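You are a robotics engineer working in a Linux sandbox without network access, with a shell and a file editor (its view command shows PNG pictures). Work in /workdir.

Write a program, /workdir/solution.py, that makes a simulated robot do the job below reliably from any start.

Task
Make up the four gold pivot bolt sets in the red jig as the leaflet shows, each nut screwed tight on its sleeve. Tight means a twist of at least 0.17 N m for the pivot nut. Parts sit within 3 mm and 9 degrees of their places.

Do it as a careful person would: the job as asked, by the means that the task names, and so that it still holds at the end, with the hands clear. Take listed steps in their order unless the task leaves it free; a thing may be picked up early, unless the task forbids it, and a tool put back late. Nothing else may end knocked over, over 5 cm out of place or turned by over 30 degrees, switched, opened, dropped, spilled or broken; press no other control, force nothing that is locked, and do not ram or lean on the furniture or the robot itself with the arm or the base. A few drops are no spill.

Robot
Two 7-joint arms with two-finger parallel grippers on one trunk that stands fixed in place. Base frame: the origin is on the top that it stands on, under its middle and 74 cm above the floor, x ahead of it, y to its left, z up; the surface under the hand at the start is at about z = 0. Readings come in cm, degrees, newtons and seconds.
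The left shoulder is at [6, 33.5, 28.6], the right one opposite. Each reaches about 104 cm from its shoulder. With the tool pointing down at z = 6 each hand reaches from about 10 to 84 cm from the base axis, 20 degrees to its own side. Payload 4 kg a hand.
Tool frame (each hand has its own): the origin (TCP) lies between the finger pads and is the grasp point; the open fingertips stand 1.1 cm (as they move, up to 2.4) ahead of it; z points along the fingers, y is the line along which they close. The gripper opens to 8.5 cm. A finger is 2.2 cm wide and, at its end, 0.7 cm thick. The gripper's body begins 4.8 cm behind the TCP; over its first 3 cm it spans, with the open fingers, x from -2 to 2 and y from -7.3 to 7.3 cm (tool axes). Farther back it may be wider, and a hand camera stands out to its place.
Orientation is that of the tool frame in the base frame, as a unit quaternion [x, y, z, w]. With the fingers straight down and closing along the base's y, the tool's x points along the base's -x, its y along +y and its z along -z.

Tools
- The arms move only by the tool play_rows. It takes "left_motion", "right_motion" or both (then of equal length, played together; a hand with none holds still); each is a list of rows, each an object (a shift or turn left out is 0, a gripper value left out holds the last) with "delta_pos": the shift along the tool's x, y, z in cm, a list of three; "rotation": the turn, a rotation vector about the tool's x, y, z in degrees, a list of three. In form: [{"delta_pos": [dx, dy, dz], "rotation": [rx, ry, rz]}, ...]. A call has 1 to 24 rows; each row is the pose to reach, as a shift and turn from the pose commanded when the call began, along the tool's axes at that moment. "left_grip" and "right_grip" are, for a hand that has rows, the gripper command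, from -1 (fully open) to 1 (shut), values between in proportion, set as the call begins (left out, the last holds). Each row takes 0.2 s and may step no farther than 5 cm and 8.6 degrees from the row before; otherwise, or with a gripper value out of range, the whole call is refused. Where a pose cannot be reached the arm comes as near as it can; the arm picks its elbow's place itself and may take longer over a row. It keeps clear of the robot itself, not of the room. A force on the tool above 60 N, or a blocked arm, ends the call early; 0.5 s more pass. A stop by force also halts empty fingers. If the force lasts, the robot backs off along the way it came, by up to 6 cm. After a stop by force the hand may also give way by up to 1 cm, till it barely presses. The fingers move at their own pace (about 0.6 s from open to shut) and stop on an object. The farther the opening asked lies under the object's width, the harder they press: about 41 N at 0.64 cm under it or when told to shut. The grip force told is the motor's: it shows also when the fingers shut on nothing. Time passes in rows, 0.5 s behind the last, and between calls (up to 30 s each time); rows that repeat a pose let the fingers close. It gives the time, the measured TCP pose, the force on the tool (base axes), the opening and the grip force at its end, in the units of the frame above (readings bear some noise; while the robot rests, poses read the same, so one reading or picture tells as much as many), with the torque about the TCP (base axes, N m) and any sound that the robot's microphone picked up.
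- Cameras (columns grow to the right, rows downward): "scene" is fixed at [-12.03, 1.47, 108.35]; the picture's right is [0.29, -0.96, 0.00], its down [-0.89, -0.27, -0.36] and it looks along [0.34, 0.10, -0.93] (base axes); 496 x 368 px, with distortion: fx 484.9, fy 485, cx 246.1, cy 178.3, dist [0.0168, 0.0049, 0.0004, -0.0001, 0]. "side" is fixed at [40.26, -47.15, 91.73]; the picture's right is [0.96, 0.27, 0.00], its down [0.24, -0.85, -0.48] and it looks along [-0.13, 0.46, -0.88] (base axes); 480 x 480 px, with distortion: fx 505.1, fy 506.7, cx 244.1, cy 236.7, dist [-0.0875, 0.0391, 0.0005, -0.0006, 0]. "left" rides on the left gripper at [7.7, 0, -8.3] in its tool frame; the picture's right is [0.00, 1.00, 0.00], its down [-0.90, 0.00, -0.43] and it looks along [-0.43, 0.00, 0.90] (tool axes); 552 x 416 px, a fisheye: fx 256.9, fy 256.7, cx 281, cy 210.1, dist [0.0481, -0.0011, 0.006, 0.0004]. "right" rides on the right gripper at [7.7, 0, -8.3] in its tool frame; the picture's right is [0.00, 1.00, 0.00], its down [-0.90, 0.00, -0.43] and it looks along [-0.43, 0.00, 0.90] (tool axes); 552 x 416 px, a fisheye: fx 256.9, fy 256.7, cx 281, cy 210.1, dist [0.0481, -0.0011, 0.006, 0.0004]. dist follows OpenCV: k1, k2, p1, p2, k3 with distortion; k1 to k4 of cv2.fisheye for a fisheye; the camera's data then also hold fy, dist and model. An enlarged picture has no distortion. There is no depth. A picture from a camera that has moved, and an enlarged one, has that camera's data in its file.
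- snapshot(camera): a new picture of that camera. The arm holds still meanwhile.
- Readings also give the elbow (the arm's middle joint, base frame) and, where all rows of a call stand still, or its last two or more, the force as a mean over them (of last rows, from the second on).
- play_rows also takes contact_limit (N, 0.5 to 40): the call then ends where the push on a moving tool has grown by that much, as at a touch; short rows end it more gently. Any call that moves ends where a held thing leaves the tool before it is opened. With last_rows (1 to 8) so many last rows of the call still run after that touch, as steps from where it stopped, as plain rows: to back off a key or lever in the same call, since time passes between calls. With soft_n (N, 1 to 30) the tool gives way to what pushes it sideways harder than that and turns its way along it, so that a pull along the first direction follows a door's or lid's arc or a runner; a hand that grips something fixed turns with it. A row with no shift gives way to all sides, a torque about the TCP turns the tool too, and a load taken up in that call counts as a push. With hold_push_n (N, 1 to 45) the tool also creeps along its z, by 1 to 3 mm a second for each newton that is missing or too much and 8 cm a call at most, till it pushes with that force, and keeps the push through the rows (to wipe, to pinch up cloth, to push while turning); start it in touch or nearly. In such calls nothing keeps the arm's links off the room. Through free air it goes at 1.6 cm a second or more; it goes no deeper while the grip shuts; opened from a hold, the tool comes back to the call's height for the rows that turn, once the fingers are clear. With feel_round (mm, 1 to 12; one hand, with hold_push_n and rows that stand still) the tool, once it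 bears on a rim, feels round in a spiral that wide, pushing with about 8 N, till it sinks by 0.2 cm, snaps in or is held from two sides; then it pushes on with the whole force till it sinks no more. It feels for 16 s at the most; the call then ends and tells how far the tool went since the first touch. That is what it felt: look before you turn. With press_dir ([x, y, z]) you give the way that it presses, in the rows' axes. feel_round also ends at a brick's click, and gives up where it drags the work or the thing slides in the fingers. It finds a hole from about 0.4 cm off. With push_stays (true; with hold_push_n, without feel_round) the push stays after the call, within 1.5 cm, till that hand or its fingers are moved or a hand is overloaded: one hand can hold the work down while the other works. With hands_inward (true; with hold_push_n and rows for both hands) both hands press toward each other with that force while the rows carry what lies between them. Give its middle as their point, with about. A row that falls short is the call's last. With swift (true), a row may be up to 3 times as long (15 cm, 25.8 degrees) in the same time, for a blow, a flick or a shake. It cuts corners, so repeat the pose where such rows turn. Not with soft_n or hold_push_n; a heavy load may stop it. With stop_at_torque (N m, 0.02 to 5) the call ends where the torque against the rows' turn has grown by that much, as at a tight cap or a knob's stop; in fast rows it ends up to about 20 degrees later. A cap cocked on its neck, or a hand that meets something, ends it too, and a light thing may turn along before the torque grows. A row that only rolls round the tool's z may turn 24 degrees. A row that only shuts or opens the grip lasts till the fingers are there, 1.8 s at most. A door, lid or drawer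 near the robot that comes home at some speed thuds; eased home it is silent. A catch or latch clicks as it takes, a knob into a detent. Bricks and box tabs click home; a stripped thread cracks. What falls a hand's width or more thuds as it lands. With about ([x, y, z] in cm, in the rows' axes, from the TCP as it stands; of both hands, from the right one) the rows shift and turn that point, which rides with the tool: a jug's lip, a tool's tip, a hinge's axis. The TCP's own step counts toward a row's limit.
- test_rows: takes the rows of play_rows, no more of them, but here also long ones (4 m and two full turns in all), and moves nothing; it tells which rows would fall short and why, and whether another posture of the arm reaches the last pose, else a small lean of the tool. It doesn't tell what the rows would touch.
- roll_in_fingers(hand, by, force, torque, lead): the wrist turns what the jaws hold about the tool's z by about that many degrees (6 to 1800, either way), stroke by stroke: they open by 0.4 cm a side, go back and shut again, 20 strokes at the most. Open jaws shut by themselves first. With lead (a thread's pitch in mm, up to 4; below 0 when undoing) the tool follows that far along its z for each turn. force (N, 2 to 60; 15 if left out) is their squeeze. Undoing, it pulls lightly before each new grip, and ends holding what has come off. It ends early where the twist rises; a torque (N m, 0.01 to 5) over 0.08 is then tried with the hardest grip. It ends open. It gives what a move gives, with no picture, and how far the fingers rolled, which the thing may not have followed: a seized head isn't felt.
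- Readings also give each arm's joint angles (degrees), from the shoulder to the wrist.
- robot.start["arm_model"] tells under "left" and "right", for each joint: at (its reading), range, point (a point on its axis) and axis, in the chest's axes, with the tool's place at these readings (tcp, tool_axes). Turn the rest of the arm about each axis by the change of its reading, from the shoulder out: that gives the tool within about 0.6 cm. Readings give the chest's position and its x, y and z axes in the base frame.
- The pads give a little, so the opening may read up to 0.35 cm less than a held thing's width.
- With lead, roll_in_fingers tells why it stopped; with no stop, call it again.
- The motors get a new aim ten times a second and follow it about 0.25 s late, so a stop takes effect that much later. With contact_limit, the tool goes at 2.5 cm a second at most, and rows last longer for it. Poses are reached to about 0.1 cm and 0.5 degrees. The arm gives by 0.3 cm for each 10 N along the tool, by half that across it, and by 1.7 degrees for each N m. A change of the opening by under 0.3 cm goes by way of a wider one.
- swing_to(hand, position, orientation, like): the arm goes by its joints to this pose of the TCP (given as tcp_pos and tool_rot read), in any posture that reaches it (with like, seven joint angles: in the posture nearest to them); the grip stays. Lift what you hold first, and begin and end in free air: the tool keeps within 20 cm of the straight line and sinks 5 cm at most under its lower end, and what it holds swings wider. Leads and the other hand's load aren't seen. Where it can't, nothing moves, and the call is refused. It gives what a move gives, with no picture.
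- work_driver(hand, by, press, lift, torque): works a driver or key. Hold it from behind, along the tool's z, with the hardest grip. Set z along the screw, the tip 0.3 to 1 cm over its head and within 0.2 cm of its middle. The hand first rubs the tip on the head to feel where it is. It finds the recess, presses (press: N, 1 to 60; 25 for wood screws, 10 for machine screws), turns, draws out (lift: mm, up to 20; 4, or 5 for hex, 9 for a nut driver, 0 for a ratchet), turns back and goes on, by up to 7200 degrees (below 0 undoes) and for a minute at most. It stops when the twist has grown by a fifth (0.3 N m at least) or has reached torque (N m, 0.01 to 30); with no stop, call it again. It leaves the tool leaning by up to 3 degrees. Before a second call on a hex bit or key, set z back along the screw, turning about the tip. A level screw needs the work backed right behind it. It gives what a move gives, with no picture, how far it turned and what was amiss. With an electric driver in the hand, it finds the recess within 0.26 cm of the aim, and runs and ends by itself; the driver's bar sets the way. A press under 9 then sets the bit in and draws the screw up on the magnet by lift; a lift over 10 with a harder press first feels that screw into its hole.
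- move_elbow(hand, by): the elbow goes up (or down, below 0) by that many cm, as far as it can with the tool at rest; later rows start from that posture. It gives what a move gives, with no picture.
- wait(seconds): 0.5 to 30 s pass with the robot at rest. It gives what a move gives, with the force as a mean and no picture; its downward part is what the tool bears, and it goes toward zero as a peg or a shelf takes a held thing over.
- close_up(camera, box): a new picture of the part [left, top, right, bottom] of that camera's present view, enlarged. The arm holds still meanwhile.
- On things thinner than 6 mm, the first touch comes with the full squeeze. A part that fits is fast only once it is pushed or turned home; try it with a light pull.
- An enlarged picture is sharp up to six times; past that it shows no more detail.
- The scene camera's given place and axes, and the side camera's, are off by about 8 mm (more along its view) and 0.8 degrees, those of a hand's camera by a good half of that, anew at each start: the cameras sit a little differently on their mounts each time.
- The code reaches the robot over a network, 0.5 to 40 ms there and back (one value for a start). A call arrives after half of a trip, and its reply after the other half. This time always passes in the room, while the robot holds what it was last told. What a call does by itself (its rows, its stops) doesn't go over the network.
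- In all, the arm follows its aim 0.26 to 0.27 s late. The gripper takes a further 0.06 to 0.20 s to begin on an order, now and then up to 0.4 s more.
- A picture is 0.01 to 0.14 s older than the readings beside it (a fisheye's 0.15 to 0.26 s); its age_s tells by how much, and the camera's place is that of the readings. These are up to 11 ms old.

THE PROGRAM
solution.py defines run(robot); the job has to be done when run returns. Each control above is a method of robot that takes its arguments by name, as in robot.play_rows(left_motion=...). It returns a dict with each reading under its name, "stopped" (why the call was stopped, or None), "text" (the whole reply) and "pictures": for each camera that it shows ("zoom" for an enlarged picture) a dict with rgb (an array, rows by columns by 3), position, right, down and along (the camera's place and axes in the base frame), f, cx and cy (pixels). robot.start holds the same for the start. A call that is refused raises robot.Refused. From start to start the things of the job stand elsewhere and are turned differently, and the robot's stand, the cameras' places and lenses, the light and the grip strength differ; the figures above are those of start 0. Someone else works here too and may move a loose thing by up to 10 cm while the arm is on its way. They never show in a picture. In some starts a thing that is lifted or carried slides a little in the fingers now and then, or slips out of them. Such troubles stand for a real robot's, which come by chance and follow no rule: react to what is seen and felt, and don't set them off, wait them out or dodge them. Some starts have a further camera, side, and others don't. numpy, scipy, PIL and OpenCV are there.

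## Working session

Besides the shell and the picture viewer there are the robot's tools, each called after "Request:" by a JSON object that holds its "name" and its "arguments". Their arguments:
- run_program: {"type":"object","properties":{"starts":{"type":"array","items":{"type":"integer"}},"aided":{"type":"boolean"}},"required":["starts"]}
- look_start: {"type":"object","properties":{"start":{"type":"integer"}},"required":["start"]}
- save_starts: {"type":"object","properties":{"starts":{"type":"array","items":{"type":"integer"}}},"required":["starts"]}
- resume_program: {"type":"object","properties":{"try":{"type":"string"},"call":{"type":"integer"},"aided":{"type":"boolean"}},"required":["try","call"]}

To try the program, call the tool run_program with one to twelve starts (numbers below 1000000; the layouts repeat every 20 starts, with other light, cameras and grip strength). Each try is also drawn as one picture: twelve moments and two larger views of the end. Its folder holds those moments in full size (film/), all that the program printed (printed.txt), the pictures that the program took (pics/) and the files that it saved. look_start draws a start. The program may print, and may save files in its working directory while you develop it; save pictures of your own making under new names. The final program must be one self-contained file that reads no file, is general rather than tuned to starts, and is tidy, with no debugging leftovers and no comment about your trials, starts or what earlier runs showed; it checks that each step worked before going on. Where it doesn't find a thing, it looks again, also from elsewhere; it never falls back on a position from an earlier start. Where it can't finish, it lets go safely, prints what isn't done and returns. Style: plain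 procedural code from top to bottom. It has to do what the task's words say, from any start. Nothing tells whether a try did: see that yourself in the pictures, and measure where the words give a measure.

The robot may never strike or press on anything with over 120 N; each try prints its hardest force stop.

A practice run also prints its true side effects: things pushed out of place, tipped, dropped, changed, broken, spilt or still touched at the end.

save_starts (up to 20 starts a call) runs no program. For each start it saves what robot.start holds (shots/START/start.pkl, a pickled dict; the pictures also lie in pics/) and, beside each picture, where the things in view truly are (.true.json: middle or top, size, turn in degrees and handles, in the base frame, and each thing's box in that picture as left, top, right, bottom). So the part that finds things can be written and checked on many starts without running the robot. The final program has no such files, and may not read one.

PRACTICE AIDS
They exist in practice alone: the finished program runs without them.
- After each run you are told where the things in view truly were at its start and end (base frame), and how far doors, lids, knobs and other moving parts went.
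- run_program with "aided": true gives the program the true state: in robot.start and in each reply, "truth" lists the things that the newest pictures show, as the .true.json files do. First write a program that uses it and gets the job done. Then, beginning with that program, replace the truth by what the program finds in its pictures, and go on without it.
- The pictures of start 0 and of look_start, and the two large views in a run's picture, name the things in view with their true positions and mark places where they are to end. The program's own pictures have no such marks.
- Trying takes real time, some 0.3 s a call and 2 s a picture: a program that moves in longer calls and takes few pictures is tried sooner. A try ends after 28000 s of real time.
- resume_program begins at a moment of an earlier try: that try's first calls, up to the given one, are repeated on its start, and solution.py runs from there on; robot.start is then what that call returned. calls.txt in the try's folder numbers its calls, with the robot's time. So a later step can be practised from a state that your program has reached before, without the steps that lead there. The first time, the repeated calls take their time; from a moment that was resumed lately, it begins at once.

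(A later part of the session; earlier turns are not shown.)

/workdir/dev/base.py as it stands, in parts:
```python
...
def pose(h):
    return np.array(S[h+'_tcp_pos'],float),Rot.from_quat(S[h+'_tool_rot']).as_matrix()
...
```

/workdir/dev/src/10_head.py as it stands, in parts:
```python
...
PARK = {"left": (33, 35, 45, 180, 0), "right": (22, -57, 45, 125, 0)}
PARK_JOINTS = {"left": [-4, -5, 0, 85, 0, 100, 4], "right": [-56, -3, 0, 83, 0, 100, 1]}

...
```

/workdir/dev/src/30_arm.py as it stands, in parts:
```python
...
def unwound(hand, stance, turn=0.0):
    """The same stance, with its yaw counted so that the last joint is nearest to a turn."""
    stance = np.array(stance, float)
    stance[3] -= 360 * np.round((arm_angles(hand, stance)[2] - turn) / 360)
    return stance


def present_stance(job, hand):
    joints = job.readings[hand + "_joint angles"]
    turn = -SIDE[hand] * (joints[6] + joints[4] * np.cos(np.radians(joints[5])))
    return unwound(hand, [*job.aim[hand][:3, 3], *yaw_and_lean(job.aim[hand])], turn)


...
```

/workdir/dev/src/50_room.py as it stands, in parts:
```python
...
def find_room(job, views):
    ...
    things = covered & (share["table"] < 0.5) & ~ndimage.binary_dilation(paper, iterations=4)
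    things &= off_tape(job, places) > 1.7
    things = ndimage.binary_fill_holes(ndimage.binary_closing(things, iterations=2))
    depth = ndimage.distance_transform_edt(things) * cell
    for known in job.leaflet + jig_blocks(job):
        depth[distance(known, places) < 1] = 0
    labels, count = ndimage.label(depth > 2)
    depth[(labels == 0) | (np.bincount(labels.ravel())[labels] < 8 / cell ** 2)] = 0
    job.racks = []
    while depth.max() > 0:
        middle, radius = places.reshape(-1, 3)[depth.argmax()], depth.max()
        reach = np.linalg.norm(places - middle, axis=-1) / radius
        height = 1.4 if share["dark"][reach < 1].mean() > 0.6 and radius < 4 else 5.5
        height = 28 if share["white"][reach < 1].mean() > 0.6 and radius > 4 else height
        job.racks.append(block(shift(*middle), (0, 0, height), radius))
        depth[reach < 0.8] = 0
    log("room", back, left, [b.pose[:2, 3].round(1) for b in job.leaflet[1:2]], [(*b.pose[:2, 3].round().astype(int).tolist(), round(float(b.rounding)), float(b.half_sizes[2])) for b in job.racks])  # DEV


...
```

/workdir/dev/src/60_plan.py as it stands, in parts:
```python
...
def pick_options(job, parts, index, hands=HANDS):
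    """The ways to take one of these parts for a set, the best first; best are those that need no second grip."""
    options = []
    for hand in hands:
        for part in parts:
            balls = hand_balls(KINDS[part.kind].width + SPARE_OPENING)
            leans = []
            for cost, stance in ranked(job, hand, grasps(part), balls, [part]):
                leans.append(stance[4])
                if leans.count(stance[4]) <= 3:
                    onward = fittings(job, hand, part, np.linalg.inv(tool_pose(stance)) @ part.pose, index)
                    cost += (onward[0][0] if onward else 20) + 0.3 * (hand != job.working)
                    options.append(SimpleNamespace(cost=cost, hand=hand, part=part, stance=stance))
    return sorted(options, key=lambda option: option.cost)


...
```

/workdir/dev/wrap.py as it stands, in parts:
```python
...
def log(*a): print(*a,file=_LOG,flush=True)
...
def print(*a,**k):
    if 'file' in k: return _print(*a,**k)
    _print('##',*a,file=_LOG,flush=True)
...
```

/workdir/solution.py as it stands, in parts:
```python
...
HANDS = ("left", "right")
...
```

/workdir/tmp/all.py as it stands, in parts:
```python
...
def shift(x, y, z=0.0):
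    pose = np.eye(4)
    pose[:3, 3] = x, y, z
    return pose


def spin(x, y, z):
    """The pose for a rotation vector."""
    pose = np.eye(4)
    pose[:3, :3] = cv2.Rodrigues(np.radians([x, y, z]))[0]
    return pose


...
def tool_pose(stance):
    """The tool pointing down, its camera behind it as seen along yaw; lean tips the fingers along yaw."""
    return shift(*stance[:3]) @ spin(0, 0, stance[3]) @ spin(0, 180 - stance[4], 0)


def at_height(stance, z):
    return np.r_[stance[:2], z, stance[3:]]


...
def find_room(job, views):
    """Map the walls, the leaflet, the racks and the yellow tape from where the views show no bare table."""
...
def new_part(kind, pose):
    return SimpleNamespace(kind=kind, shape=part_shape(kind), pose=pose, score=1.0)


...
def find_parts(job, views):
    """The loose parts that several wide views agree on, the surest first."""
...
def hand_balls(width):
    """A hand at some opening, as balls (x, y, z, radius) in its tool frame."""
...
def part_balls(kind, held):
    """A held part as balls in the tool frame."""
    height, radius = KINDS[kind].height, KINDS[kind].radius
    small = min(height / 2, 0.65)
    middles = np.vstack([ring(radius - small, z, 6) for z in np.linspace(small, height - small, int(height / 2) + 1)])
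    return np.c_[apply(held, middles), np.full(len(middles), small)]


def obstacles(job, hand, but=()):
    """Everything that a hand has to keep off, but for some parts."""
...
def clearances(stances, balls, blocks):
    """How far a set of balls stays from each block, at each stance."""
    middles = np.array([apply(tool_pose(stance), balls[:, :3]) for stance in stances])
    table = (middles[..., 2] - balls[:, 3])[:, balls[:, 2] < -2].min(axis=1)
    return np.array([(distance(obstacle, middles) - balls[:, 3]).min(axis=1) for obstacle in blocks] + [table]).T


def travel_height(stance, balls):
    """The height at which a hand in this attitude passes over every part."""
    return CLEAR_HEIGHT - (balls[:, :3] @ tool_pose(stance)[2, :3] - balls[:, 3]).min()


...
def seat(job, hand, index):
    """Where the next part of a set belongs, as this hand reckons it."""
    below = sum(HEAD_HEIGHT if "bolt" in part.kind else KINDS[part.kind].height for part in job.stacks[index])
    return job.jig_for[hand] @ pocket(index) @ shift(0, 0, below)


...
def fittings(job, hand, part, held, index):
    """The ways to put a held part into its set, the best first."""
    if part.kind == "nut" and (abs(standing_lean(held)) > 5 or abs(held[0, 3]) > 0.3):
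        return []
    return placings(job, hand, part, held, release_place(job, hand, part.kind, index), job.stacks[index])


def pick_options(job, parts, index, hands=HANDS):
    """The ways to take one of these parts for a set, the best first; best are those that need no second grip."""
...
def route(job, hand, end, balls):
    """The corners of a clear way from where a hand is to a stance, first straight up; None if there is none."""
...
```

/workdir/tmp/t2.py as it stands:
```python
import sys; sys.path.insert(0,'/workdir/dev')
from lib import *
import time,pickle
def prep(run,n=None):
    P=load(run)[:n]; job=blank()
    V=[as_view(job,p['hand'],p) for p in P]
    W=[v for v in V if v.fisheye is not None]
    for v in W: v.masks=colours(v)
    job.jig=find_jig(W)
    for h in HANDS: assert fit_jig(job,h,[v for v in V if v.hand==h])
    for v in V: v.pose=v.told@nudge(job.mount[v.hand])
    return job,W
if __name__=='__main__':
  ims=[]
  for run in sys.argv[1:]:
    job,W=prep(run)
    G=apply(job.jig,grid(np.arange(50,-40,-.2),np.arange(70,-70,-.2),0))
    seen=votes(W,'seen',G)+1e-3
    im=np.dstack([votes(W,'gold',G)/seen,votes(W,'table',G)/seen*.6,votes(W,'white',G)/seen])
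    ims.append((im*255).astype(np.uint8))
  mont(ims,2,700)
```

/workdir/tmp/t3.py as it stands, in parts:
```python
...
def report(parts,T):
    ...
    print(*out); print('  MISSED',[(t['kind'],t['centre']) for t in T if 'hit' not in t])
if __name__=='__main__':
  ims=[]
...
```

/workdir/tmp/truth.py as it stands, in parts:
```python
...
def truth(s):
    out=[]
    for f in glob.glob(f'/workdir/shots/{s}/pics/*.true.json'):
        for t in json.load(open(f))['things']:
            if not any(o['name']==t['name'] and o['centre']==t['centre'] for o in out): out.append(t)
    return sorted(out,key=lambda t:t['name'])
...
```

```bash
cd /workdir/tmp && cat > t8.py <<'EOF'
from t3 import *
def dry(job,T,verbose=True):
    job.loose=[new_part(t['name'].replace('pivot ',''),shift(*t['centre'][:2],2.6*('washer' in t['name']))@spin(0,0,t['yaw']+30)) for t in T]
    job.stacks=[[],[],[],[]]; job.working=None; job.held=None; job.jig_for={h:job.jig for h in HANDS}
    cur={h:unwound(h,PARK[h]) for h in HANDS}; S.present_stance=lambda job,h:cur[h].copy()
    for step in STEPS:
        for i,kind in enumerate(step):
            t=time.time(); O=pick_options(job,[p for p in job.loose if p.kind==kind],i)
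            if not O: print('NONE',kind,[p.pose[:2,3] for p in job.loose if p.kind==kind]); continue
            o=O[0]; h=o.hand
            if job.working not in(None,h): cur[job.working]=unwound(job.working,PARK[job.working])
            job.working=h
            ab=at_height(o.stance,max(travel_height(o.stance,hand_balls(0)),o.stance[2]+5)); w=route(job,h,ab,hand_balls(8.5)); cur[h]=ab
            g=clearances(np.linspace(o.stance,ab,6),hand_balls(KINDS[kind].width+1.5),obstacles(job,h,[o.part])).min()
            job.loose=[p for p in job.loose if p is not o.part]; held=np.linalg.inv(tool_pose(o.stance))@o.part.pose
            F=fittings(job,h,o.part,held,i); w2=None
            if F:
                B=np.vstack([hand_balls(2),part_balls(kind,held)]); ab=at_height(F[0][1],travel_height(F[0][1],B)); w2=route(job,h,ab,B); cur[h]=ab
            if verbose or o.cost>9 or not w or not w2 or g<.6: print(' ',kind,i,h,o.stance.round(),'cost',round(o.cost,1),'gap',g.round(1),w and len(w),F and (F[0][1][3].round(),F[0][0].round(1)),w2 and len(w2),round(time.time()-t,1))
            job.stacks[i].append(new_part(kind,seat(job,h,i)))
np.set_printoptions(legacy='1.25')
if __name__=='__main__':
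  for run in sys.argv[1:]:
    job,W=prep(run); job.stacks=[[]]*4; find_room(job,W); T=truth(int(run.split('start')[1])%20)
    report(find_parts(job,W),T); dry(job,T)
EOF
python3 t8.py 008_start5 008_start16
```

```text
fit_jig left [-0.706  0.81  -0.074 -0.056  0.796  0.028 -0.473 -0.352  0.292] 0.7819620253164556
fit_jig right [-0.027  0.059  0.159 -0.127  0.066 -0.786 -0.332 -0.299  0.161] 0.8160885167464115
room 39.25 60.75 [array([51.6,  5.7])] [(51, -72, 6, 28.0), (24, -73, 6, 28.0), (56, -73, 6, 28.0), (24, -68, 5, 5.5), (25, -59, 4, 5.5), (29, -74, 4, 28.0), (17, -75, 4, 28.0), (46, -74, 4, 28.0), (46, -70, 4, 28.0), (25, -63, 4, 5.5), (25, -51, 4, 5.5), (25, -55, 4, 5.5), (26, -48, 3, 5.5), (31, -22, 3, 5.5), (31, -18, 3, 5.5), (20, -76, 3, 5.5), (32, -15, 3, 5.5), (33, -10, 3, 5.5), (30, -25, 3, 5.5), (58, -69, 3, 5.5), (59, -76, 2, 5.5), (32, -77, 2, 5.5), (54, -68, 2, 5.5), (24, -45, 2, 5.5)]
wa 0.90/0.1 wa 0.90/0.1 wa 0.90/0.1 wa 0.88/0.1 nu 0.83/0.1 lo 0.83/0.1 sh 0.82/0.1 nu 0.82/0.1 sh 0.81/0.2 nu 0.81/0.1 nu 0.78/0.1 lo 0.75/0.3 wh 0.66/0.1 bl 0.60/0.3 wh 0.59/0.3 bl 0.58/0.1 
  FALSE white sleeve [ 29.  -18.4   1.2] up=False 0.51 near washer 3.3

  MISSED []
  long bolt 0 right [ 33.   9.   8. 264.   0.] cost 1.1 gap 3.1 2 (120.0, 0.6) 2 1.4
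  short bolt 1 right [ 35.  -3.   6. 266.   0.] cost 1.5 gap 3.2 2 (270.0, 1.0) 2 1.3
  short bolt 2 left [ 34.  40.   6. 279.   0.] cost 3.1 gap 6.4 2 (270.0, 1.7) 2 0.4
  long bolt 3 right [ 11.   6.   8. 227.   0.] cost 1.0 gap 2.7 3 (270.0, 0.2) 2 0.6
NONE washer [array([32.5, -9.9]), array([ 31.8, -15.2]), array([ 31. , -20.6]), array([ 30.3, -25.9])]
NONE washer [array([32.5, -9.9]), array([ 31.8, -15.2]), array([ 31. , -20.6]), array([ 30.3, -25.9])]
NONE washer [array([32.5, -9.9]), array([ 31.8, -15.2]), array([ 31. , -20.6]), array([ 30.3, -25.9])]
NONE washer [array([32.5, -9.9]), array([ 31.8, -15.2]), array([ 31. , -20.6]), array([ 30.3, -25.9])]
  black sleeve 0 right [ 33.  15.   6. 189.   0.] cost 0.9 gap 5.3 2 (270.0, 0.8) 2 3.0
  white sleeve 1 right [ 35. -43.   4. 161.   0.] cost 3.9 gap 3.5 2 (270.0, 2.7) 2 2.1
  white sleeve 2 right [ 30. -39.   4. 243.   0.] cost 4.6 gap 4.4 2 (270.0, 2.6) 2 1.1
  black sleeve 3 right [ 21.  24.   6. 270. -12.] cost 2.6 gap 3.5 2 (270.0, 1.4) 2 1.2
  nut 0 right [ 52. -31.   3.  63.   0.] cost 0.7 gap 3.3 3 (270.0, 0.4) 2 0.7
  nut 1 right [ 33.   4.   3. 196.   0.] cost 0.9 gap 3.3 2 (270.0, 0.4) 2 0.5
  nut 2 left [ 23. -18.   3. 177.   0.] cost 2.2 gap 2.6 2 (270.0, 0.9) 2 0.3
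  nut 3 left [ 16. -25.   3. 169.  12.] cost 21.9 gap 2.6 2 [] None 0.1
fit_jig left [-0.53  -0.431  0.374  0.146  0.295  0.456  0.053 -0.063  0.384] 0.7777059773828756
fit_jig right [-0.041 -0.039  0.238  0.471 -0.083  0.364 -0.007  0.395  0.359] 0.8044348629504158
room 39.0 60.75 [array([56.1,  1.5])] [(29, -72, 6, 28.0), (53, -73, 6, 28.0), (58, -73, 6, 28.0), (29, -67, 5, 5.5), (34, -74, 4, 28.0), (29, -60, 4, 5.5), (24, -74, 4, 28.0), (62, -70, 4, 5.5), (30, -57, 4, 5.5), (30, -51, 3, 5.5), (30, -18, 3, 5.5), (30, -54, 3, 5.5), (30, -47, 3, 5.5), (31, -21, 3, 5.5), (32, -24, 3, 5.5), (32, -28, 3, 5.5), (33, -31, 3, 5.5), (20, -76, 3, 5.5), (49, -69, 3, 5.5), (49, -76, 3, 5.5), (20, -73, 2, 5.5), (27, -63, 2, 5.5), (37, -77, 2, 5.5), (61, -77, 2, 5.5), (63, -74, 2, 5.5), (31, -15, 2, 1.4)]
wa 0.91/0.1 wa 0.89/0.1 wa 0.88/0.1 wa 0.85/0.1 nu 0.83/0.1 nu 0.83/0.1 sh 0.82/0.1 lo 0.80/0.1 lo 0.75/0.3 nu 0.75/0.1 bl 0.60/0.2 wh 0.56/0.4 sh 0.55/0.4 bl 0.53/0.5
  MISSED [('nut', [51.0, -39.2, 0.7]), ('white sleeve', [14.3, -34.8, 1.9])]
  long bolt 0 right [ 22.  21.   8. 233.   0.] cost 1.0 gap 3.0 2 (270.0, 0.4) 2 1.2
  short bolt 1 left [40. 24.  6. 35.  0.] cost 2.0 gap 6.1 2 (255.0, 1.2) 2 1.1
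  short bolt 2 left [ 21.  56.   6. 151.   0.] cost 2.8 gap 5.2 2 (255.0, 1.5) 2 0.4
  long bolt 3 left [ 17.  39.   8. 203.  24.] cost 6.1 gap 4.4 2 (105.0, 2.4) 2 0.2
NONE washer [array([ 30.2, -16. ]), array([ 31.3, -21.3]), array([ 32.4, -26.6]), array([ 33.6, -31.9])]
NONE washer [array([ 30.2, -16. ]), array([ 31.3, -21.3]), array([ 32.4, -26.6]), array([ 33.6, -31.9])]
NONE washer [array([ 30.2, -16. ]), array([ 31.3, -21.3]), array([ 32.4, -26.6]), array([ 33.6, -31.9])]
NONE washer [array([ 30.2, -16. ]), array([ 31.3, -21.3]), array([ 32.4, -26.6]), array([ 33.6, -31.9])]
  black sleeve 0 left [ 27.  30.   6. 167.  12.] cost 3.6 gap 3.5 2 (90.0, 1.3) 2 2.0
  white sleeve 1 left [ 19. -24.   4. 177.   0.] cost 3.3 gap 3.2 2 (90.0, 2.8) 2 1.7
  white sleeve 2 left [ 15. -35.   3. 182.  24.] cost 16.0 gap 0.9 2 (120.0, 9.4) 2 0.5
  black sleeve 3 right [ 22.  31.   6. 253. -12.] cost 4.0 gap 1.8 2 (270.0, 1.4) 2 1.0
  nut 0 right [ 51. -39.   3.  83.   0.] cost 0.6 gap 3.3 2 (270.0, 0.3) 2 0.9
  nut 1 right [ 38.   2.   3. 174.   0.] cost 0.8 gap 3.3 2 (270.0, 0.3) 2 0.8
  nut 2 right [ 41.  11.   3. 323.   0.] cost 1.0 gap 3.0 2 (270.0, 0.2) 2 0.5
  nut 3 left [ 21. -15.   3. 140.   0.] cost 1.6 gap 3.3 2 (270.0, 0.8) 2 0.2
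```

```bash
cd /workdir && python3 - <<'EOF'
p='dev/src/50_room.py'; s=open(p).read()
s=s.replace('''        height = 1.4 if share["dark"][reach < 1].mean() > 0.6 and radius < 4 else 5.5
        height = 28 if share["white"][reach < 1].mean() > 0.6 and radius > 4 else height
''','''        dark, gold, white = (share[colour][reach < 0.9].mean() for colour in ("dark", "gold", "white"))
        height = 28 if white > 0.6 and radius > 4 else 1.4 if dark > 0.35 and dark + gold > 0.7 else 5.5
        log("   rack", middle[:2].round(), *np.round([radius, dark, gold, white], 2), height)  # DEV
''').replace(", [(*b.pose[:2, 3].round().astype(int).tolist(), round(float(b.rounding)), float(b.half_sizes[2])) for b in job.racks])",")")
open(p,'w').write(s)
p='dev/src/60_plan.py'; s=open(p).read()
s=s.replace('''                    cost += (onward[0][0] if onward else 20) + 0.3 * (hand != job.working)
''','''                    cost += onward[0][0] if onward else 20
                    cost += abs(stance[3] - present_stance(job, hand)[3]) / 400 if hand == job.working else 0.8
''')
open(p,'w').write(s)
p='dev/src/10_head.py'; s=open(p).read()
s=s.replace('[-4, -5, 0, 85, 0, 100, 4], "right": [-56, -3, 0, 83, 0, 100, 1]','[-5, -5, 0, 85, 0, 100, 5], "right": [-57, -3, 0, 83, 0, 100, 2]')
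open(p,'w').write(s)
EOF
cd tmp; python3 t8.py 008_start18 | cut -c1-150; cd ..; sed -i '/log("   rack"/d' dev/src/50_room.py; dev/build
```

```text
fit_jig left [-0.33   0.187 -0.086  0.244  0.215  0.509  0.27   0.285 -0.075] 0.7932657494569153
fit_jig right [ 0.048 -0.059  0.029 -0.133 -0.456  0.22  -0.181 -0.024 -0.695] 0.8085926741944368
   rack [ 33. -94.] 4.95 0.21 0.0 0.76 28
   rack [ 28. -94.] 4.25 0.18 0.0 0.82 28
   rack [ 39. -94.] 4.25 0.25 0.0 0.75 28
   rack [ 35. -77.] 4.04 0.05 0.08 0.41 5.5
   rack [ 35. -82.] 3.64 0.09 0.03 0.43 5.5
   rack [ 35. -67.] 3.54 0.03 0.07 0.31 5.5
   rack [ 35. -85.] 3.26 0.06 0.08 0.29 5.5
   rack [ 36. -74.] 3.25 0.02 0.11 0.18 5.5
   rack [ 42. -40.] 3.25 0.41 0.22 0.21 5.5
   rack [ 42. -43.] 3.25 0.4 0.24 0.19 5.5
   rack [ 42. -48.] 3.25 0.37 0.23 0.23 5.5
   rack [ 42. -53.] 3.25 0.31 0.26 0.26 5.5
   rack [ 33. -89.] 3.04 0.12 0.0 0.68 5.5
   rack [ 35. -71.] 3.02 0.02 0.03 0.28 5.5
   rack [ 43. -50.] 2.75 0.4 0.26 0.14 5.5
   rack [ 25. -93.] 2.69 0.29 0.0 0.71 5.5
   rack [ 25. -96.] 2.5 0.0 0.0 1.0 5.5
   rack [ 42. -96.] 2.5 0.0 0.0 1.0 5.5
   rack [ 42. -93.] 2.26 0.29 0.0 0.71 5.5
   rack [ 36. -96.] 2.25 0.01 0.0 0.99 5.5
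room 38.75 61.0 [array([ 61.3, -13.9])]
nu 0.86/0.2 wa 0.85/0.4 nu 0.81/0.2 sh 0.80/0.1 wa 0.80/0.2 wa 0.79/0.1 nu 0.79/0.1 lo 0.78/0.2 sh 0.78/0.2 nu 0.78/0.1 lo 0.76/0.1 bl 0.75/0.2 bl 0.6
  MISSED [('white sleeve', [20.9, -61.9, 1.9])]
  long bolt 0 left [ 46. -17.   8.  42.   0.] cost 1.3 gap 6.1 2 (90.0, 0.3) 2 1.1
  short bolt 1 left [53. 13.  6. 84.  0.] cost 1.2 gap 3.0 3 (105.0, 0.9) 2 1.6
  short bolt 2 left [ 39.  22.   6. 120.   0.] cost 1.6 gap 6.4 2 (60.0, 1.0) 2 0.6
  long bolt 3 right [ 23.  30.   8. 234. -12.] cost 4.1 gap 2.5 2 (135.0, 1.4) 2 0.5
NONE washer [array([ 41.3, -38.4]), array([ 41.7, -43.8]), array([ 42. , -49.1]), array([ 42.3, -54.5])]
NONE washer [array([ 41.3, -38.4]), array([ 41.7, -43.8]), array([ 42. , -49.1]), array([ 42.3, -54.5])]
NONE washer [array([ 41.3, -38.4]), array([ 41.7, -43.8]), array([ 42. , -49.1]), array([ 42.3, -54.5])]
NONE washer [array([ 41.3, -38.4]), array([ 41.7, -43.8]), array([ 42. , -49.1]), array([ 42.3, -54.5])]
  black sleeve 0 left [ 45.  -3.   6. 225.   0.] cost 1.3 gap 5.2 2 (90.0, 0.4) 2 2.5
  white sleeve 1 left [ 16. -18.   4. 172.   0.] cost 2.8 gap 4.4 2 (90.0, 2.5) 2 1.7
  white sleeve 2 right [ 21. -62.   4. -15.   0.] cost 4.4 gap 4.4 2 (90.0, 2.8) 2 0.7
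  black sleeve 3 right [ 30.   2.   6. 306.   0.] cost 1.9 gap 2.6 2 (270.0, 0.5) 2 1.8
  nut 0 left [23. -7.  3. 35.  0.] cost 1.5 gap 3.3 2 (90.0, 0.3) 2 0.7
  nut 1 right [ 30. -38.   3.  26.   0.] cost 3.9 gap 3.2 2 (90.0, 0.8) 2 0.4
  nut 2 right [ 49. -38.   3.  25.   0.] cost 3.1 gap 2.2 2 (270.0, 0.5) 2 0.4
  nut 3 right [ 34. -33.   3.  85.   0.] cost 3.6 gap 2.4 2 (270.0, 0.2) 2 0.2
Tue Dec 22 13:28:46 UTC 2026
```

```bash
cd /workdir && python3 - <<'EOF'
p='dev/src/50_room.py'; s=open(p).read()
s=s.replace('''        dark, gold, white = (share[colour][reach < 0.9].mean() for colour in ("dark", "gold", "white"))
        height = 28 if white > 0.6 and radius > 4 else 1.4 if dark > 0.35 and dark + gold > 0.7 else 5.5
''','''        height = 28 if radius > 4 and share["white"][reach < 0.9].mean() > 0.6 else 5.5
        if share["gold"][labels == labels.ravel()[depth.argmax()]].mean() > 0.22:
            height = 1.4
''')
s=s.replace('''    job.racks = []
''','''    log("racks", [(places[labels == k].mean(axis=0).round(), share["gold"][labels == k].mean().round(2)) for k in np.unique(labels[depth > 0])])  # DEV
    job.racks = []
''')
open(p,'w').write(s)
EOF
cd tmp; python3 t8.py 008_start18 008_start9| grep -v "bolt\|sleeve [0-3]\|nut [0-3]" | cut -c1-200; cd ..; dev/build
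```

```text
fit_jig left [-0.33   0.187 -0.086  0.244  0.215  0.509  0.27   0.285 -0.075] 0.7932657494569153
fit_jig right [ 0.048 -0.059  0.029 -0.133 -0.456  0.22  -0.181 -0.024 -0.695] 0.8085926741944368
racks [(array([ 34., -86.,   0.]), 0.0), (array([ 42., -47.,   0.]), 0.4)]
room 38.75 61.0 [array([ 61.3, -13.9])]
nu 0.86/0.2 wa 0.85/0.4 nu 0.81/0.2 sh 0.80/0.1 wa 0.80/0.2 wa 0.79/0.1 nu 0.79/0.1 lo 0.78/0.2 sh 0.78/0.2 nu 0.78/0.1 lo 0.76/0.1 bl 0.75/0.2 bl 0.69/0.3 wa 0.66/0.2 wh 0.55/0.6
  MISSED [('white sleeve', [20.9, -61.9, 1.9])]
  washer 0 right [ 41. -38.   5.  94.   0.] cost 6.3 gap 1.0 2 (90.0, 2.3) 2 3.2
  washer 1 right [ 42. -54.   5.  94.   0.] cost 10.5 gap 1.0 2 (270.0, 6.0) 2 2.3
  washer 2 right [ 42. -44.   5. 274.   0.] cost 11.8 gap 1.0 2 (90.0, 5.8) 2 1.9
  washer 3 right [ 42. -49.   5.  94.   0.] cost 8.7 gap 1.0 2 (285.0, 1.8) 2 1.0
fit_jig left [-0.702  0.116 -0.036 -0.217 -0.045 -0.51  -0.028  0.029 -0.363] 0.7638046600702202
fit_jig right [ 0.093 -0.005  0.051 -0.097  0.439 -0.685  0.142  0.269 -0.135] 0.7797058823529411
racks [(array([ 28., -71.,   0.]), 0.01), (array([ 40., -30.,   0.]), 0.36), (array([ 55., -77.,   0.]), 0.0)]
room 39.0 60.75 [array([54.7,  7. ])]
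wa 0.92/0.1 wa 0.90/0.1 wh 0.90/0.2 wa 0.89/0.1 wa 0.89/0.2 wh 0.88/0.1 lo 0.85/0.1 sh 0.83/0.1 sh 0.81/0.1 nu 0.80/0.1 nu 0.79/0.1 nu 0.74/0.2 lo 0.72/0.2 bl 0.72/0.1 bl 0.70/0.1 nu 0.65/0.2 
  FALSE white sleeve [ 37.  -24.1   1.9] up=True 0.57 near washer 3.7

  MISSED []
  washer 0 left [ 40. -22.   5.  90.   0.] cost 8.4 gap 1.0 2 (90.0, 1.4) 2 6.1
  washer 1 right [ 40. -38.   5. 270.   0.] cost 13.6 gap 1.0 2 (270.0, 5.6) 2 4.1
  washer 2 right [ 40. -27.   5. 270.   0.] cost 13.9 gap 1.0 2 (270.0, 5.7) 2 4.1
  washer 3 right [ 40. -32.   5. 270.   0.] cost 9.6 gap 1.0 2 (270.0, 1.4) 2 2.0
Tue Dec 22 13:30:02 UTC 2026
```

Request:
{"name": "run_program", "arguments": {"starts": [20,36,25,22], "aided": true}}

```text
start 20: the program ran to its end; ended at 1722 s after 772 calls; force stops 0; side effects: none; picture: runs/009_start20/film.png
truly, at the start (base frame, cm): long pivot bolt middle [25.8, 35.0, 4.5], turned 147.0 degrees; pivot washer middle [30.3, -14.0, 2.8], turned -99.0 degrees; black sleeve middle [33.2, 31.3, 3.2], turned -73.0 degrees; short pivot bolt middle [34.3, 15.2, 3.3], turned -52.0 degrees; pivot washer middle [29.4, -19.3, 2.8], turned -99.0 degrees; white sleeve middle [6.7, -11.6, 1.9], turned 88.0 degrees; short pivot bolt middle [14.8, 28.1, 3.3], turned -132.0 degrees; pivot washer middle [28.6, -24.7, 2.8], turned -99.0 degrees; white sleeve middle [47.2, -27.8, 1.9], turned -70.0 degrees; long pivot bolt middle [24.9, 41.2, 4.5], turned -46.0 degrees; pivot washer middle [27.7, -30.0, 2.8], turned -99.0 degrees; black sleeve middle [41.4, 13.6, 3.2], turned 107.0 degrees; pivot nut middle [15.1, -9.6, 0.7], turned -172.0 degrees; pivot nut middle [39.2, -17.4, 0.7], turned 51.0 degrees; pivot nut middle [18.2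, 0.2, 0.7], turned -165.0 degrees; pivot nut middle [8.5, -23.6, 0.7], turned -29.0 degrees
truly, at the end (base frame, cm): long pivot bolt middle [29.0, 20.9, 5.3], turned 87.0 degrees; pivot washer middle [29.0, 1.1, 1.9], turned -87.0 degrees; black sleeve middle [29.1, 20.9, 5.3], turned -31.0 degrees; short pivot bolt middle [29.0, 7.7, 4.1], turned -93.0 degrees; pivot washer middle [29.0, 20.8, 1.9], turned -81.0 degrees; white sleeve middle [29.0, 14.3, 4.0], turned 43.0 degrees; short pivot bolt middle [29.0, 14.3, 4.1], turned -90.0 degrees; pivot washer middle [29.0, 14.3, 2.0], turned 101.0 degrees; white sleeve middle [29.0, 7.7, 4.0], turned 61.0 degrees; long pivot bolt middle [29.0, 1.1, 5.3], turned -153.0 degrees; pivot washer middle [29.0, 7.7, 1.9], turned 107.0 degrees; black sleeve middle [29.0, 1.0, 5.3], turned 149.0 degrees; pivot nut middle [29.0, 7.7, 6.6], turned 161.0 degrees; pivot nut middle [29.0, 1.1, 9.1], turned -81.0 degrees; pivot nut middle [29.0, 14.3, 7.5], turned 10.0 degrees; pivot nut middle [29.0, 20.9, 9.1], turned 99.0 degrees

start 36: the program ran to its end; ended at 1502 s after 925 calls; force stops 0; side effects: none; picture: runs/009_start36/film.png
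truly, at the start (base frame, cm): long pivot bolt middle [21.6, 21.1, 4.5], turned -127.0 degrees; pivot washer middle [30.2, -16.0, 2.8], turned -78.0 degrees; black sleeve middle [27.1, 29.7, 3.2], turned 167.0 degrees; short pivot bolt middle [40.0, 24.1, 3.3], turned -130.0 degrees; pivot washer middle [31.3, -21.3, 2.8], turned -78.0 degrees; white sleeve middle [14.3, -34.8, 1.9], turned 92.0 degrees; short pivot bolt middle [21.2, 55.6, 3.3], turned 166.0 degrees; pivot washer middle [32.4, -26.6, 2.8], turned -78.0 degrees; white sleeve middle [18.7, -24.2, 1.9], turned -168.0 degrees; long pivot bolt middle [16.8, 38.8, 4.5], turned -52.0 degrees; pivot washer middle [33.6, -31.9, 2.8], turned -78.0 degrees; black sleeve middle [21.8, 31.1, 3.2], turned 178.0 degrees; pivot nut middle [41.4, 10.9, 0.7], turned 173.0 degrees; pivot nut middle [37.7, 1.9, 0.7], turned -156.0 degrees; pivot nut middle [21.3, -14.7, 0.7], turned -130.0 degrees; pivot nut middle [51.0, -39.2, 0.7], turned -7.0 degrees
truly, at the end (base frame, cm): long pivot bolt middle [29.0, -3.9, 5.3], turned -33.0 degrees; pivot washer middle [29.0, 15.9, 2.0], turned -95.0 degrees; black sleeve middle [29.0, -3.9, 5.3], turned 88.0 degrees; short pivot bolt middle [29.0, 2.7, 4.1], turned -90.0 degrees; pivot washer middle [29.0, -3.9, 1.9], turned -102.0 degrees; white sleeve middle [14.3, -34.8, 1.9], turned 92.0 degrees; short pivot bolt middle [29.0, 9.3, 4.1], turned -90.0 degrees; pivot washer middle [29.0, 2.7, 2.0], turned -93.0 degrees; white sleeve middle [19.2, -32.5, 1.9], turned -166.0 degrees; long pivot bolt middle [29.0, 15.9, 5.3], turned -150.0 degrees; pivot washer middle [29.1, 9.4, 2.0], turned -94.0 degrees; black sleeve middle [29.0, 15.9, 5.3], turned -153.0 degrees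; pivot nut middle [40.0, -0.1, 0.7], turned -165.0 degrees; pivot nut middle [29.0, 15.9, 9.9], turned 104.0 degrees; pivot nut middle [16.0, 0.1, 0.7], turned -105.0 degrees; pivot nut middle [29.0, -3.9, 9.1], turned -21.0 degrees

start 25: the program ran to its end; ended at 1642 s after 621 calls; force stops 0; side effects: none; picture: runs/009_start25/film.png
truly, at the start (base frame, cm): long pivot bolt middle [11.0, 5.8, 4.5], turned -73.0 degrees; pivot washer middle [32.5, -9.9, 2.8], turned -98.0 degrees; black sleeve middle [33.0, 14.7, 3.2], turned 39.0 degrees; short pivot bolt middle [34.6, -2.7, 3.3], turned -94.0 degrees; pivot washer middle [31.8, -15.3, 2.8], turned -98.0 degrees; white sleeve middle [29.6, -38.7, 1.9], turned 48.0 degrees; short pivot bolt middle [33.7, 39.9, 3.3], turned -21.0 degrees; pivot washer middle [31.0, -20.6, 2.8], turned -98.0 degrees; white sleeve middle [35.1, -43.4, 1.9], turned 176.0 degrees; long pivot bolt middle [32.7, 9.4, 4.5], turned 114.0 degrees; pivot washer middle [30.3, -25.9, 2.8], turned -98.0 degrees; black sleeve middle [20.9, 24.7, 3.2], turned -165.0 degrees; pivot nut middle [23.0, -17.9, 0.7], turned 87.0 degrees; pivot nut middle [32.6, 3.9, 0.7], turned 106.0 degrees; pivot nut middle [15.4, -25.0, 0.7], turned 79.0 degrees; pivot nut middle [52.5, -31.3, 0.7], turned 93.0 degrees
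truly, at the end (base frame, cm): long pivot bolt middle [24.0, 15.9, 5.3], turned -33.0 degrees; pivot washer middle [24.0, -4.0, 1.9], turned -105.0 degrees; black sleeve middle [24.0, -4.0, 5.3], turned -76.0 degrees; short pivot bolt middle [24.0, 2.7, 4.1], turned -93.0 degrees; pivot washer middle [24.0, 9.2, 1.9], turned -84.0 degrees; white sleeve middle [24.0, 9.3, 4.0], turned 74.0 degrees; short pivot bolt middle [24.0, 9.3, 4.1], turned -33.0 degrees; pivot washer middle [24.0, 15.9, 1.9], turned -102.0 degrees; white sleeve middle [24.0, 2.7, 4.0], turned -111.0 degrees; long pivot bolt middle [24.0, -3.9, 5.3], turned -33.0 degrees; pivot washer middle [24.0, 2.6, 1.9], turned -86.0 degrees; black sleeve middle [24.0, 15.9, 5.3], turned -168.0 degrees; pivot nut middle [24.0, 9.3, 6.6], turned -19.0 degrees; pivot nut middle [24.0, 2.7, 6.6], turned 163.0 degrees; pivot nut middle [24.0, 15.9, 9.1], turned 102.0 degrees; pivot nut middle [24.0, -3.9, 9.1], turned 43.0 degrees

start 22: the program ran to its end; ended at 1806 s after 749 calls; force stops 0; side effects: none; picture: runs/009_start22/film.png
truly, at the start (base frame, cm): long pivot bolt middle [15.4, -1.9, 4.5], turned 161.0 degrees; pivot washer middle [35.6, -27.7, 2.8], turned -118.0 degrees; black sleeve middle [18.1, 30.9, 3.2], turned -41.0 degrees; short pivot bolt middle [42.9, 42.5, 3.3], turned -154.0 degrees; pivot washer middle [33.1, -32.5, 2.8], turned -118.0 degrees; white sleeve middle [36.9, -11.6, 1.9], turned 13.0 degrees; short pivot bolt middle [12.9, 9.0, 3.3], turned -14.0 degrees; pivot washer middle [30.5, -37.2, 2.8], turned -118.0 degrees; white sleeve middle [41.7, -12.9, 1.9], turned 176.0 degrees; long pivot bolt middle [28.6, 20.2, 4.5], turned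 0.0 degrees; pivot washer middle [28.0, -42.0, 2.8], turned -118.0 degrees; black sleeve middle [35.8, 32.9, 3.2], turned -53.0 degrees; pivot nut middle [35.7, -5.3, 0.7], turned -166.0 degrees; pivot nut middle [16.1, -30.5, 0.7], turned 129.0 degrees; pivot nut middle [43.6, -23.4, 0.7], turned -167.0 degrees; pivot nut middle [54.3, -45.4, 0.7], turned 73.0 degrees
truly, at the end (base frame, cm): long pivot bolt middle [29.0, 5.9, 5.3], turned 147.0 degrees; pivot washer middle [29.0, -13.9, 1.9], turned -95.0 degrees; black sleeve middle [29.0, 5.9, 5.3], turned 135.0 degrees; short pivot bolt middle [29.0, -0.7, 4.1], turned 87.0 degrees; pivot washer middle [29.0, -7.3, 1.9], turned -76.0 degrees; white sleeve middle [29.0, -0.7, 4.0], turned -66.0 degrees; short pivot bolt middle [29.0, -7.3, 4.1], turned 27.0 degrees; pivot washer middle [29.0, -0.8, 1.9], turned -76.0 degrees; white sleeve middle [29.0, -7.3, 4.0], turned 112.0 degrees; long pivot bolt middle [29.0, -13.9, 5.3], turned 87.0 degrees; pivot washer middle [29.1, 5.9, 1.9], turned 41.0 degrees; black sleeve middle [29.0, -14.0, 5.3], turned -164.0 degrees; pivot nut middle [29.0, -13.9, 9.1], turned 98.0 degrees; pivot nut middle [29.0, 5.9, 9.1], turned 39.0 degrees; pivot nut middle [29.0, -0.7, 6.6], turned 101.0 degrees; pivot nut middle [29.0, -7.3, 6.6], turned 40.0 degrees
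```

```bash
cd /workdir
for s in 20 36 25 22; do echo == $s; grep -n "^##\|no way\|^real\|REFUSED\|Traceback" runs/009_start$s/log.txt | cut -c1-220 | awk '/no way/{n++; next} {if(n)print "   ("n" no way)"; n=0; print}'; grep "^SURVEY" runs/009_start$s/log.txt | sed -E "s/^(SURVEY missing \[[^]]*\]).*/\1/"; done
```

```text
== 20
196:## Set 2: the short bolt does not go into place.
   (1 no way)
312:## NOT SEATED
   (2 no way)
555:## Set 3: no loose white sleeve is in sight.
762:## Set 3: the right hand did not get to where it was going: stopped in row 3 (right hand): the held thing left the tool; the commanded pose is now the measured one.
848:## Set 3: the nut does not get tight.
951:## Set 3: the nut does not go into place.
1036:## done [4, 4, 3, 4]
1037:real 1799 cpu 96
SURVEY missing ['white sleeve', 'long bolt']
SURVEY missing ['white sleeve']
SURVEY missing []
SURVEY missing []
SURVEY missing ['nut']
SURVEY missing ['nut']
== 36
437:## Set 2: the fingers did not close on the white sleeve.
484:## Set 2: no loose white sleeve is in sight.
532:## Set 2: no loose white sleeve is in sight.
578:## Set 2: no loose white sleeve is in sight.
626:## Set 3: no loose white sleeve is in sight.
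670:## Set 3: no loose white sleeve is in sight.
713:## Set 3: no loose white sleeve is in sight.
756:## Set 3: no loose white sleeve is in sight.
908:## Set 4: the nut does not get tight.
   (2 no way)
1020:## Set 4: the nut does not go into place.
   (1 no way)
1099:## Set 4: the nut does not go into place.
1155:## done [4, 2, 2, 3]
1156:real 1521 cpu 96
SURVEY missing ['white sleeve', 'nut']
SURVEY missing ['white sleeve', 'white sleeve', 'nut']
SURVEY missing ['white sleeve', 'white sleeve']
SURVEY missing ['white sleeve', 'white sleeve', 'nut']
SURVEY missing ['white sleeve', 'white sleeve', 'nut']
SURVEY missing ['white sleeve', 'white sleeve']
SURVEY missing ['white sleeve', 'white sleeve', 'nut']
SURVEY missing ['white sleeve', 'white sleeve', 'nut']
SURVEY missing ['white sleeve', 'white sleeve']
SURVEY missing ['white sleeve', 'white sleeve', 'nut']
SURVEY missing ['white sleeve', 'white sleeve', 'nut']
SURVEY missing ['white sleeve', 'white sleeve', 'nut', 'nut']
== 25
   (1 no way)
437:## Set 2: no loose white sleeve is in sight.
512:## Set 3: no loose white sleeve is in sight.
554:## Set 3: no loose white sleeve is in sight.
   (1 no way)
851:## done [4, 4, 4, 4]
852:real 1698 cpu 78
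SURVEY missing ['white sleeve', 'white sleeve']
SURVEY missing ['white sleeve']
SURVEY missing ['white sleeve']
SURVEY missing []
== 22
183:## Set 2: the short bolt has left the fingers.
325:## Set 4: the left hand did not get to where it was going: stopped in row 7 (left hand): the arm was blocked (upper arm on something outside); the commanded pose is now the measured one.
   (2 no way)
514:## Set 4: no loose washer is in sight.
   (4 no way)
601:## NOT SEATED
759:## Set 1: the fingers did not close on the nut.
   (2 no way)
1019:## done [4, 4, 4, 4]
1020:real 1957 cpu 84
SURVEY missing ['long bolt']
SURVEY missing ['washer', 'washer']
SURVEY missing ['washer']
SURVEY missing []
SURVEY missing []
```

```bash
cd /workdir && cat > dev/lg <<'EOF'
#!/bin/bash
# usage: lg RUN from to
sed -n "$2,$3p" /workdir/runs/$1/log.txt | grep -v " test {}$" | sed -E -e 's/; the commanded pose[^"]*//g' -e 's/, /,/g' -e 's/motion=/n/' -e 's/ t [0-9.]+ / /' -e 's/ g [0-9.]+ / /' -e "s/\{'size'[^}]*\}//" | cut -c1-${4:-230}
EOF
dev/lg 009_start20 178 200; echo ...; dev/lg 009_start20 755 765; echo ...; dev/lg 009_start20 812 850
```

```text
155 add_part/pick R  n3 [34.25,15.28,10.42] yl -173.3 0.1 F [0.0,-0.7,0.0] Tz -0.06 w 3.09 q [51,46,-15,78,13,58,-62]
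156 add_part/pick R  n11 contact=6 [34.3,15.16,5.81] yl -173.3 0.0 F [-0.4,-1.3,0.5] Tz -0.01 w 3.09 q [52,50,-14,80,14,52,-63]
157 pick/set_grip R  n1 grip=1.0 [34.33,15.13,5.81] yl -173.3 0.2 F [-0.6,0.2,-0.1] Tz 0.02 w 1.56 q [51,50,-14,80,14,52,-63]
158 add_part/pick R  n3 [34.26,15.28,7.64] yl -173.9 0.0 F [0.3,-0.5,-1.3] Tz 0.04 w 1.56 q [52,48,-14,79,13,54,-63]
159 travel/can_reach test {'every row is in reach': ''}
160 bring_in/travel R  n17 [28.97,5.21,17.11] yl -90.0 -0.2 F [-0.8,0.1,-2.0] Tz 0.0 w 1.56 q [33,32,-38,98,23,58,10]
  fitting [ 29.    7.7   6.6 270.2   0. ] 0.8
161 add_part/bring_in pic 36
  fit short bolt [  0.26   0.33   0.    -0.     0.     0.   -15.46] share 0.40 score 0.85
    truth err [0.31 0.26 1.75] yaw -19.6 
  fit short bolt [ 0.82 -0.07  0.24 -0.    3.29 -0.   -7.62] share 0.41 score 0.84
    truth err [-0.09  0.82  1.52] yaw -11.8 
162 add_part/bring_in R  n10 [28.92,7.75,9.08] yl -74.4 -0.5 F [0.3,2.0,14.3] Tz 0.0 w 1.56 q [36,42,-38,99,33,49,17]
163 add_part/bring_in R  n9 contact=4 [28.78,7.66,8.82] yl -74.3 -0.3 F [1.3,0.1,-1.5] Tz 0.04 w 1.51 q [37,43,-38,99,32,50,17] stopped in row 3 (right hand): the force on the tool changed by as much as was asked
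  short by 2.21
164 bring_in/press R  n3 press_d=[-0.004781837417527828,0.0036238767881892247,0.9999820006119791] hold_pu=8 feel_ro=3 [28.67,7.71,8.58] yl -73.0 -0.3 F [1.4,2.3,5.4] Tz -0.02 w 1.52 q [37,43,-37,99,32,49,18] the right tool went si
165 add_part/bring_in R  n8 contact=4 [28.68,7.69,8.59] yl -73.3 -0.1 F [0.5,-1.4,1.5] Tz -0.01 w 1.52 q [37,43,-37,99,32,49,18] stopped in row 2 (right hand): the force on the tool changed by as much as was asked
  now short by 1.98
## Set 2: the short bolt does not go into place.
166 travel/can_reach test {'every row is in reach': ''}
167 set_down/travel R  n14 [39.63,0.07,17.16] yl -134.1 -0.0 F [0.1,-0.2,-1.1] Tz -0.06 w 1.52 q [28,32,-25,93,15,58,-12]
168 recover/set_down R  n7 [39.6,0.17,7.62] yl -134.2 -0.0 F [0.2,0.3,-1.3] Tz 0.04 w 1.52 q [31,40,-21,99,19,44,-16]
169 recover/set_down R  n15 contact=4 [39.68,0.05,7.07] yl -134.5 -0.0 F [1.1,-0.6,-0.6] Tz -0.03 w 1.52 q [30,41,-22,99,21,44,-17] stopped in row 6 (right hand): the force on the tool changed by as much as was asked
...
538 pick/set_grip R  n1 grip=0.08 [18.17,0.22,13.71] yl -135.1 0.0 F [-0.3,-0.1,0.0] Tz 0.02 w 3.9 q [-100,-21,-162,118,-9,43,-11]
539 add_part/pick R  n6 [18.22,0.2,5.13] yl -135.0 0.1 F [-0.2,-1.0,-0.3] Tz -0.01 w 3.9 q [-95,-34,-154,123,-28,30,7]
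540 add_part/pick R  n7 contact=6 [18.2,0.15,2.64] yl -135.1 0.0 F [-0.2,0.3,0.4] Tz -0.03 w 3.9 q [-98,-37,-158,124,-32,25,10]
541 pick/set_grip R  n1 grip=1.0 [18.21,0.15,2.62] yl -134.6 0.0 F [0.1,-0.1,-0.2] Tz -0.01 w 2.38 q [-98,-37,-158,124,-32,25,11]
542 add_part/pick R  n3 [18.24,0.21,4.58] yl -135.0 -0.3 F [-0.2,0.3,0.1] Tz 0.03 w 2.35 q [-96,-34,-155,123,-30,28,9]
543 travel/can_reach test {'every row is in reach': ''}
544 bring_in/travel R  n11 [18.1,0.27,9.63] yl -134.9 -0.4 F [0.3,-0.5,-0.6] Tz 0.02 w 0.02 q [-92,-27,-150,121,-23,37,2] stopped in row 3 (right hand): the held thing left the tool
## Set 3: the right hand did not get to where it was going: stopped in row 3 (right hand): the held thing left the tool
545 let_go/set_grip R  n1 grip=0.64 [18.08,0.25,9.59] yl -134.9 -0.4 F [-0.5,0.0,1.1] Tz -0.01 w 1.47 q [-92,-27,-150,121,-23,37,2]
546 recover/let_go R  n5 [18.14,0.14,13.67] yl -134.9 -0.3 F [-0.7,-0.5,0.4] Tz 0.02 w 1.47 q [-87,-23,-146,118,-18,44,-2]
547 travel/can_reach test {'every row is in reach': ''}
...
592 park/travel L  n9 grip=-1.0 [33.09,34.87,45.28] yl 179.8 0.1 F [-1.0,0.2,-0.6] Tz 0.04 w 8.53 q [7,-5,10,85,1,101,3]
593 park/swing_to_park L swing_to hand=left positio=[33.0,35.0,45.0] like=[-5,-5,0,85,0,100,5] orienta=[1.0,-6.123233995736766e-17,-6.123233995736766e-17,-3.749399456654644e-33] [33.04,34.98,45.0] yl 179.9 0.1 F [0.0,-0.2,-0.3] Tz
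594 travel/can_reach test {'every row is in reach': ''}
595 go_above/travel R  n20 grip=-1.0 [18.09,-0.35,13.67] yl -119.7 0.2 F [0.4,0.0,0.2] Tz -0.03 w 8.49 q [-67,-34,-113,118,-39,55,35]
596 go_above/travel R  n2 grip=-1.0 [18.13,-0.38,13.71] yl -119.8 0.0 F [-0.6,-0.8,0.0] Tz 0.03 w 8.49 q [-67,-34,-113,118,-39,54,35]
597 go_above/travel R move_elbow hand=right by=20 [18.15,-0.34,13.68] yl -119.8 0.0 F [-0.4,0.1,0.5] Tz 0.02 w 8.49 q [-96,-21,-156,119,-13,43,8] right hand out of reach,approached as far as the arm can: row 1
  option right nut [ 18.1  -0.3   2.6 240.    0. ] 2.1
598 pick/locate pic 111
  fit nut [  0.02  -0.01  -0.    -0.    -0.    -0.   -16.52] share 0.82 score 0.94
    truth err [-0.06 -0.01 -0.05] yaw 0.5 
599 travel/can_reach test {'every row is in reach': ''}
600 go_above/travel R  n6 grip=-1.0 [18.05,-0.22,13.7] yl -136.4 0.0 F [-0.3,0.2,0.5] Tz 0.03 w 8.49 q [-89,-22,-147,118,-17,44,-4]
601 go_above/travel R move_elbow hand=right by=20 [18.06,-0.22,13.71] yl -136.4 0.0 F [0.3,-0.6,0.3] Tz 0.02 w 8.49 q [-99,-20,-160,119,-10,42,-11] right hand out of reach,approached as far as the arm can: row 1
  option right nut [ 18.1  -0.3   2.6 223.5   0. ] 1.6
602 pick/set_grip R  n1 grip=0.08 [18.06,-0.22,13.71] yl -136.4 0.0 F [0.0,0.3,0.2] Tz 0.01 w 3.88 q [-99,-20,-160,119,-10,42,-11]
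603 add_part/pick R  n6 [18.3,-0.31,5.04] yl -136.9 -0.3 F [0.8,1.3,-0.3] Tz -0.01 w 3.88 q [-96,-33,-155,124,-28,28,6]
604 add_part/pick R  n7 contact=6 [18.1,-0.31,2.68] yl -136.4 -0.2 F [0.6,-0.3,-0.8] Tz 0.04 w 3.88 q [-98,-36,-158,125,-32,24,9]
605 pick/set_grip R  n1 grip=1.0 [18.1,-0.3,2.68] yl -136.4 -0.2 F [-0.5,-0.5,0.4] Tz -0.02 w 2.39 q [-98,-36,-158,125,-32,24,9]
606 add_part/pick R  n3 [18.21,-0.22,4.55] yl -136.4 -0.2 F [-0.3,1.8,-1.7] Tz -0.04 w 2.39 q [-96,-34,-155,124,-30,28,7]
607 travel/can_reach test {'every row is in reach': ''}
608 bring_in/travel R  n12 [29.16,11.9,13.92] yl -90.3 -0.3 F [0.0,0.0,-0.7] Tz 0.0 w 2.39 q [-102,-38,-150,88,-22,59,48]
609 bring_in/travel R move_elbow hand=right by=20 [29.15,11.9,13.92] yl -90.3 -0.3 F [0.2,-0.2,-0.6] Tz 0.05 w 2.39 q [-106,-37,-157,89,-17,57,44] right hand out of reach,approached as far as the arm can: row 1
  fitting [ 29.   14.3  10.  270.   -0.2] 0.2
610 add_part/bring_in pic 112
  fit nut [-0.03 -0.03  0.    0.   -0.01 -0.    0.  ] share 0.84 score 0.99
    truth err [ 0.02  0.   -0.01] yaw -0.4 
  fit nut [-0.06 -0.03  0.05 -0.   -2.73 -0.    0.  ] share 0.91 score 0.97
    truth err [ 0.02 -0.03 -0.06] yaw -0.5 
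611 add_part/bring_in R  n6 [29.06,14.22,10.66] yl -90.0 -0.1 F [-0.1,-0.1,0.0] Tz 0.01 w 2.39 q [-102,-43,-151,86,-24,57,47]
612 add_part/bring_in R  n10 contact=4 [28.98,14.27,9.82] yl -90.0 -0.2 F [0.6,0.1,0.0] Tz -0.01 w 2.39 q [-102,-44,-151,86,-24,56,48] stopped in row 9 (right hand): the force on the tool changed by as much as was asked
  short by -0.16
613 add_part/screw_down R roll_in_fingers hand=right by=1800 lead=2.0 torque=0.3 [29.18,14.37,10.75] yl -140.1 0.1 F [-0.8,-0.2,0.3] Tz -0.03 w 0.01 q [-106,-42,-158,86,-19,56,-6] fingers rolled: 590.0 strokes: 4 stopped: the grip
614 add_part/screw_down R roll_in_fingers hand=right by=1800 lead=2.0 torque=0.3 [29.18,14.37,10.75] yl -140.1 0.1 F [0.3,-1.2,0.7] Tz 0.0 w 0.01 q [-106,-42,-158,86,-19,56,-6] fingers rolled: 0.0 strokes: 0 stopped: the jaws are 
615 add_part/screw_down R roll_in_fingers hand=right by=1800 lead=2.0 torque=0.3 [29.18,14.37,10.75] yl -140.1 0.1 F [1.1,-0.8,0.4] Tz -0.03 w 0.01 q [-106,-42,-158,86,-19,56,-6] fingers rolled: 0.0 strokes: 0 stopped: the jaws ar
616 add_part/screw_down R roll_in_fingers hand=right by=1800 lead=2.0 torque=0.3 [29.18,14.37,10.75] yl -140.1 0.1 F [0.2,-0.2,0.1] Tz 0.01 w 0.01 q [-106,-42,-158,86,-19,56,-6] fingers rolled: 0.0 strokes: 0 stopped: the jaws are
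617 add_part/screw_down R roll_in_fingers hand=right by=1800 lead=2.0 torque=0.3 [29.18,14.37,10.75] yl -140.1 0.1 F [1.0,-0.1,0.4] Tz 0.0 w 0.01 q [-106,-42,-158,86,-19,56,-6] fingers rolled: 0.0 strokes: 0 stopped: the jaws are 
## Set 3: the nut does not get tight.
618 let_go/set_grip R  n1 grip=0.64 [29.18,14.37,10.74] yl -140.1 0.1 F [0.4,-0.8,-0.5] Tz -0.01 w 1.47 q [-106,-42,-158,86,-19,56,-6]
619 recover/let_go R  n4 [29.16,14.39,13.72] yl -140.1 0.0 F [-0.4,0.0,-0.3] Tz 0.0 w 1.47 q [-101,-42,-149,83,-23,62,-4]
```

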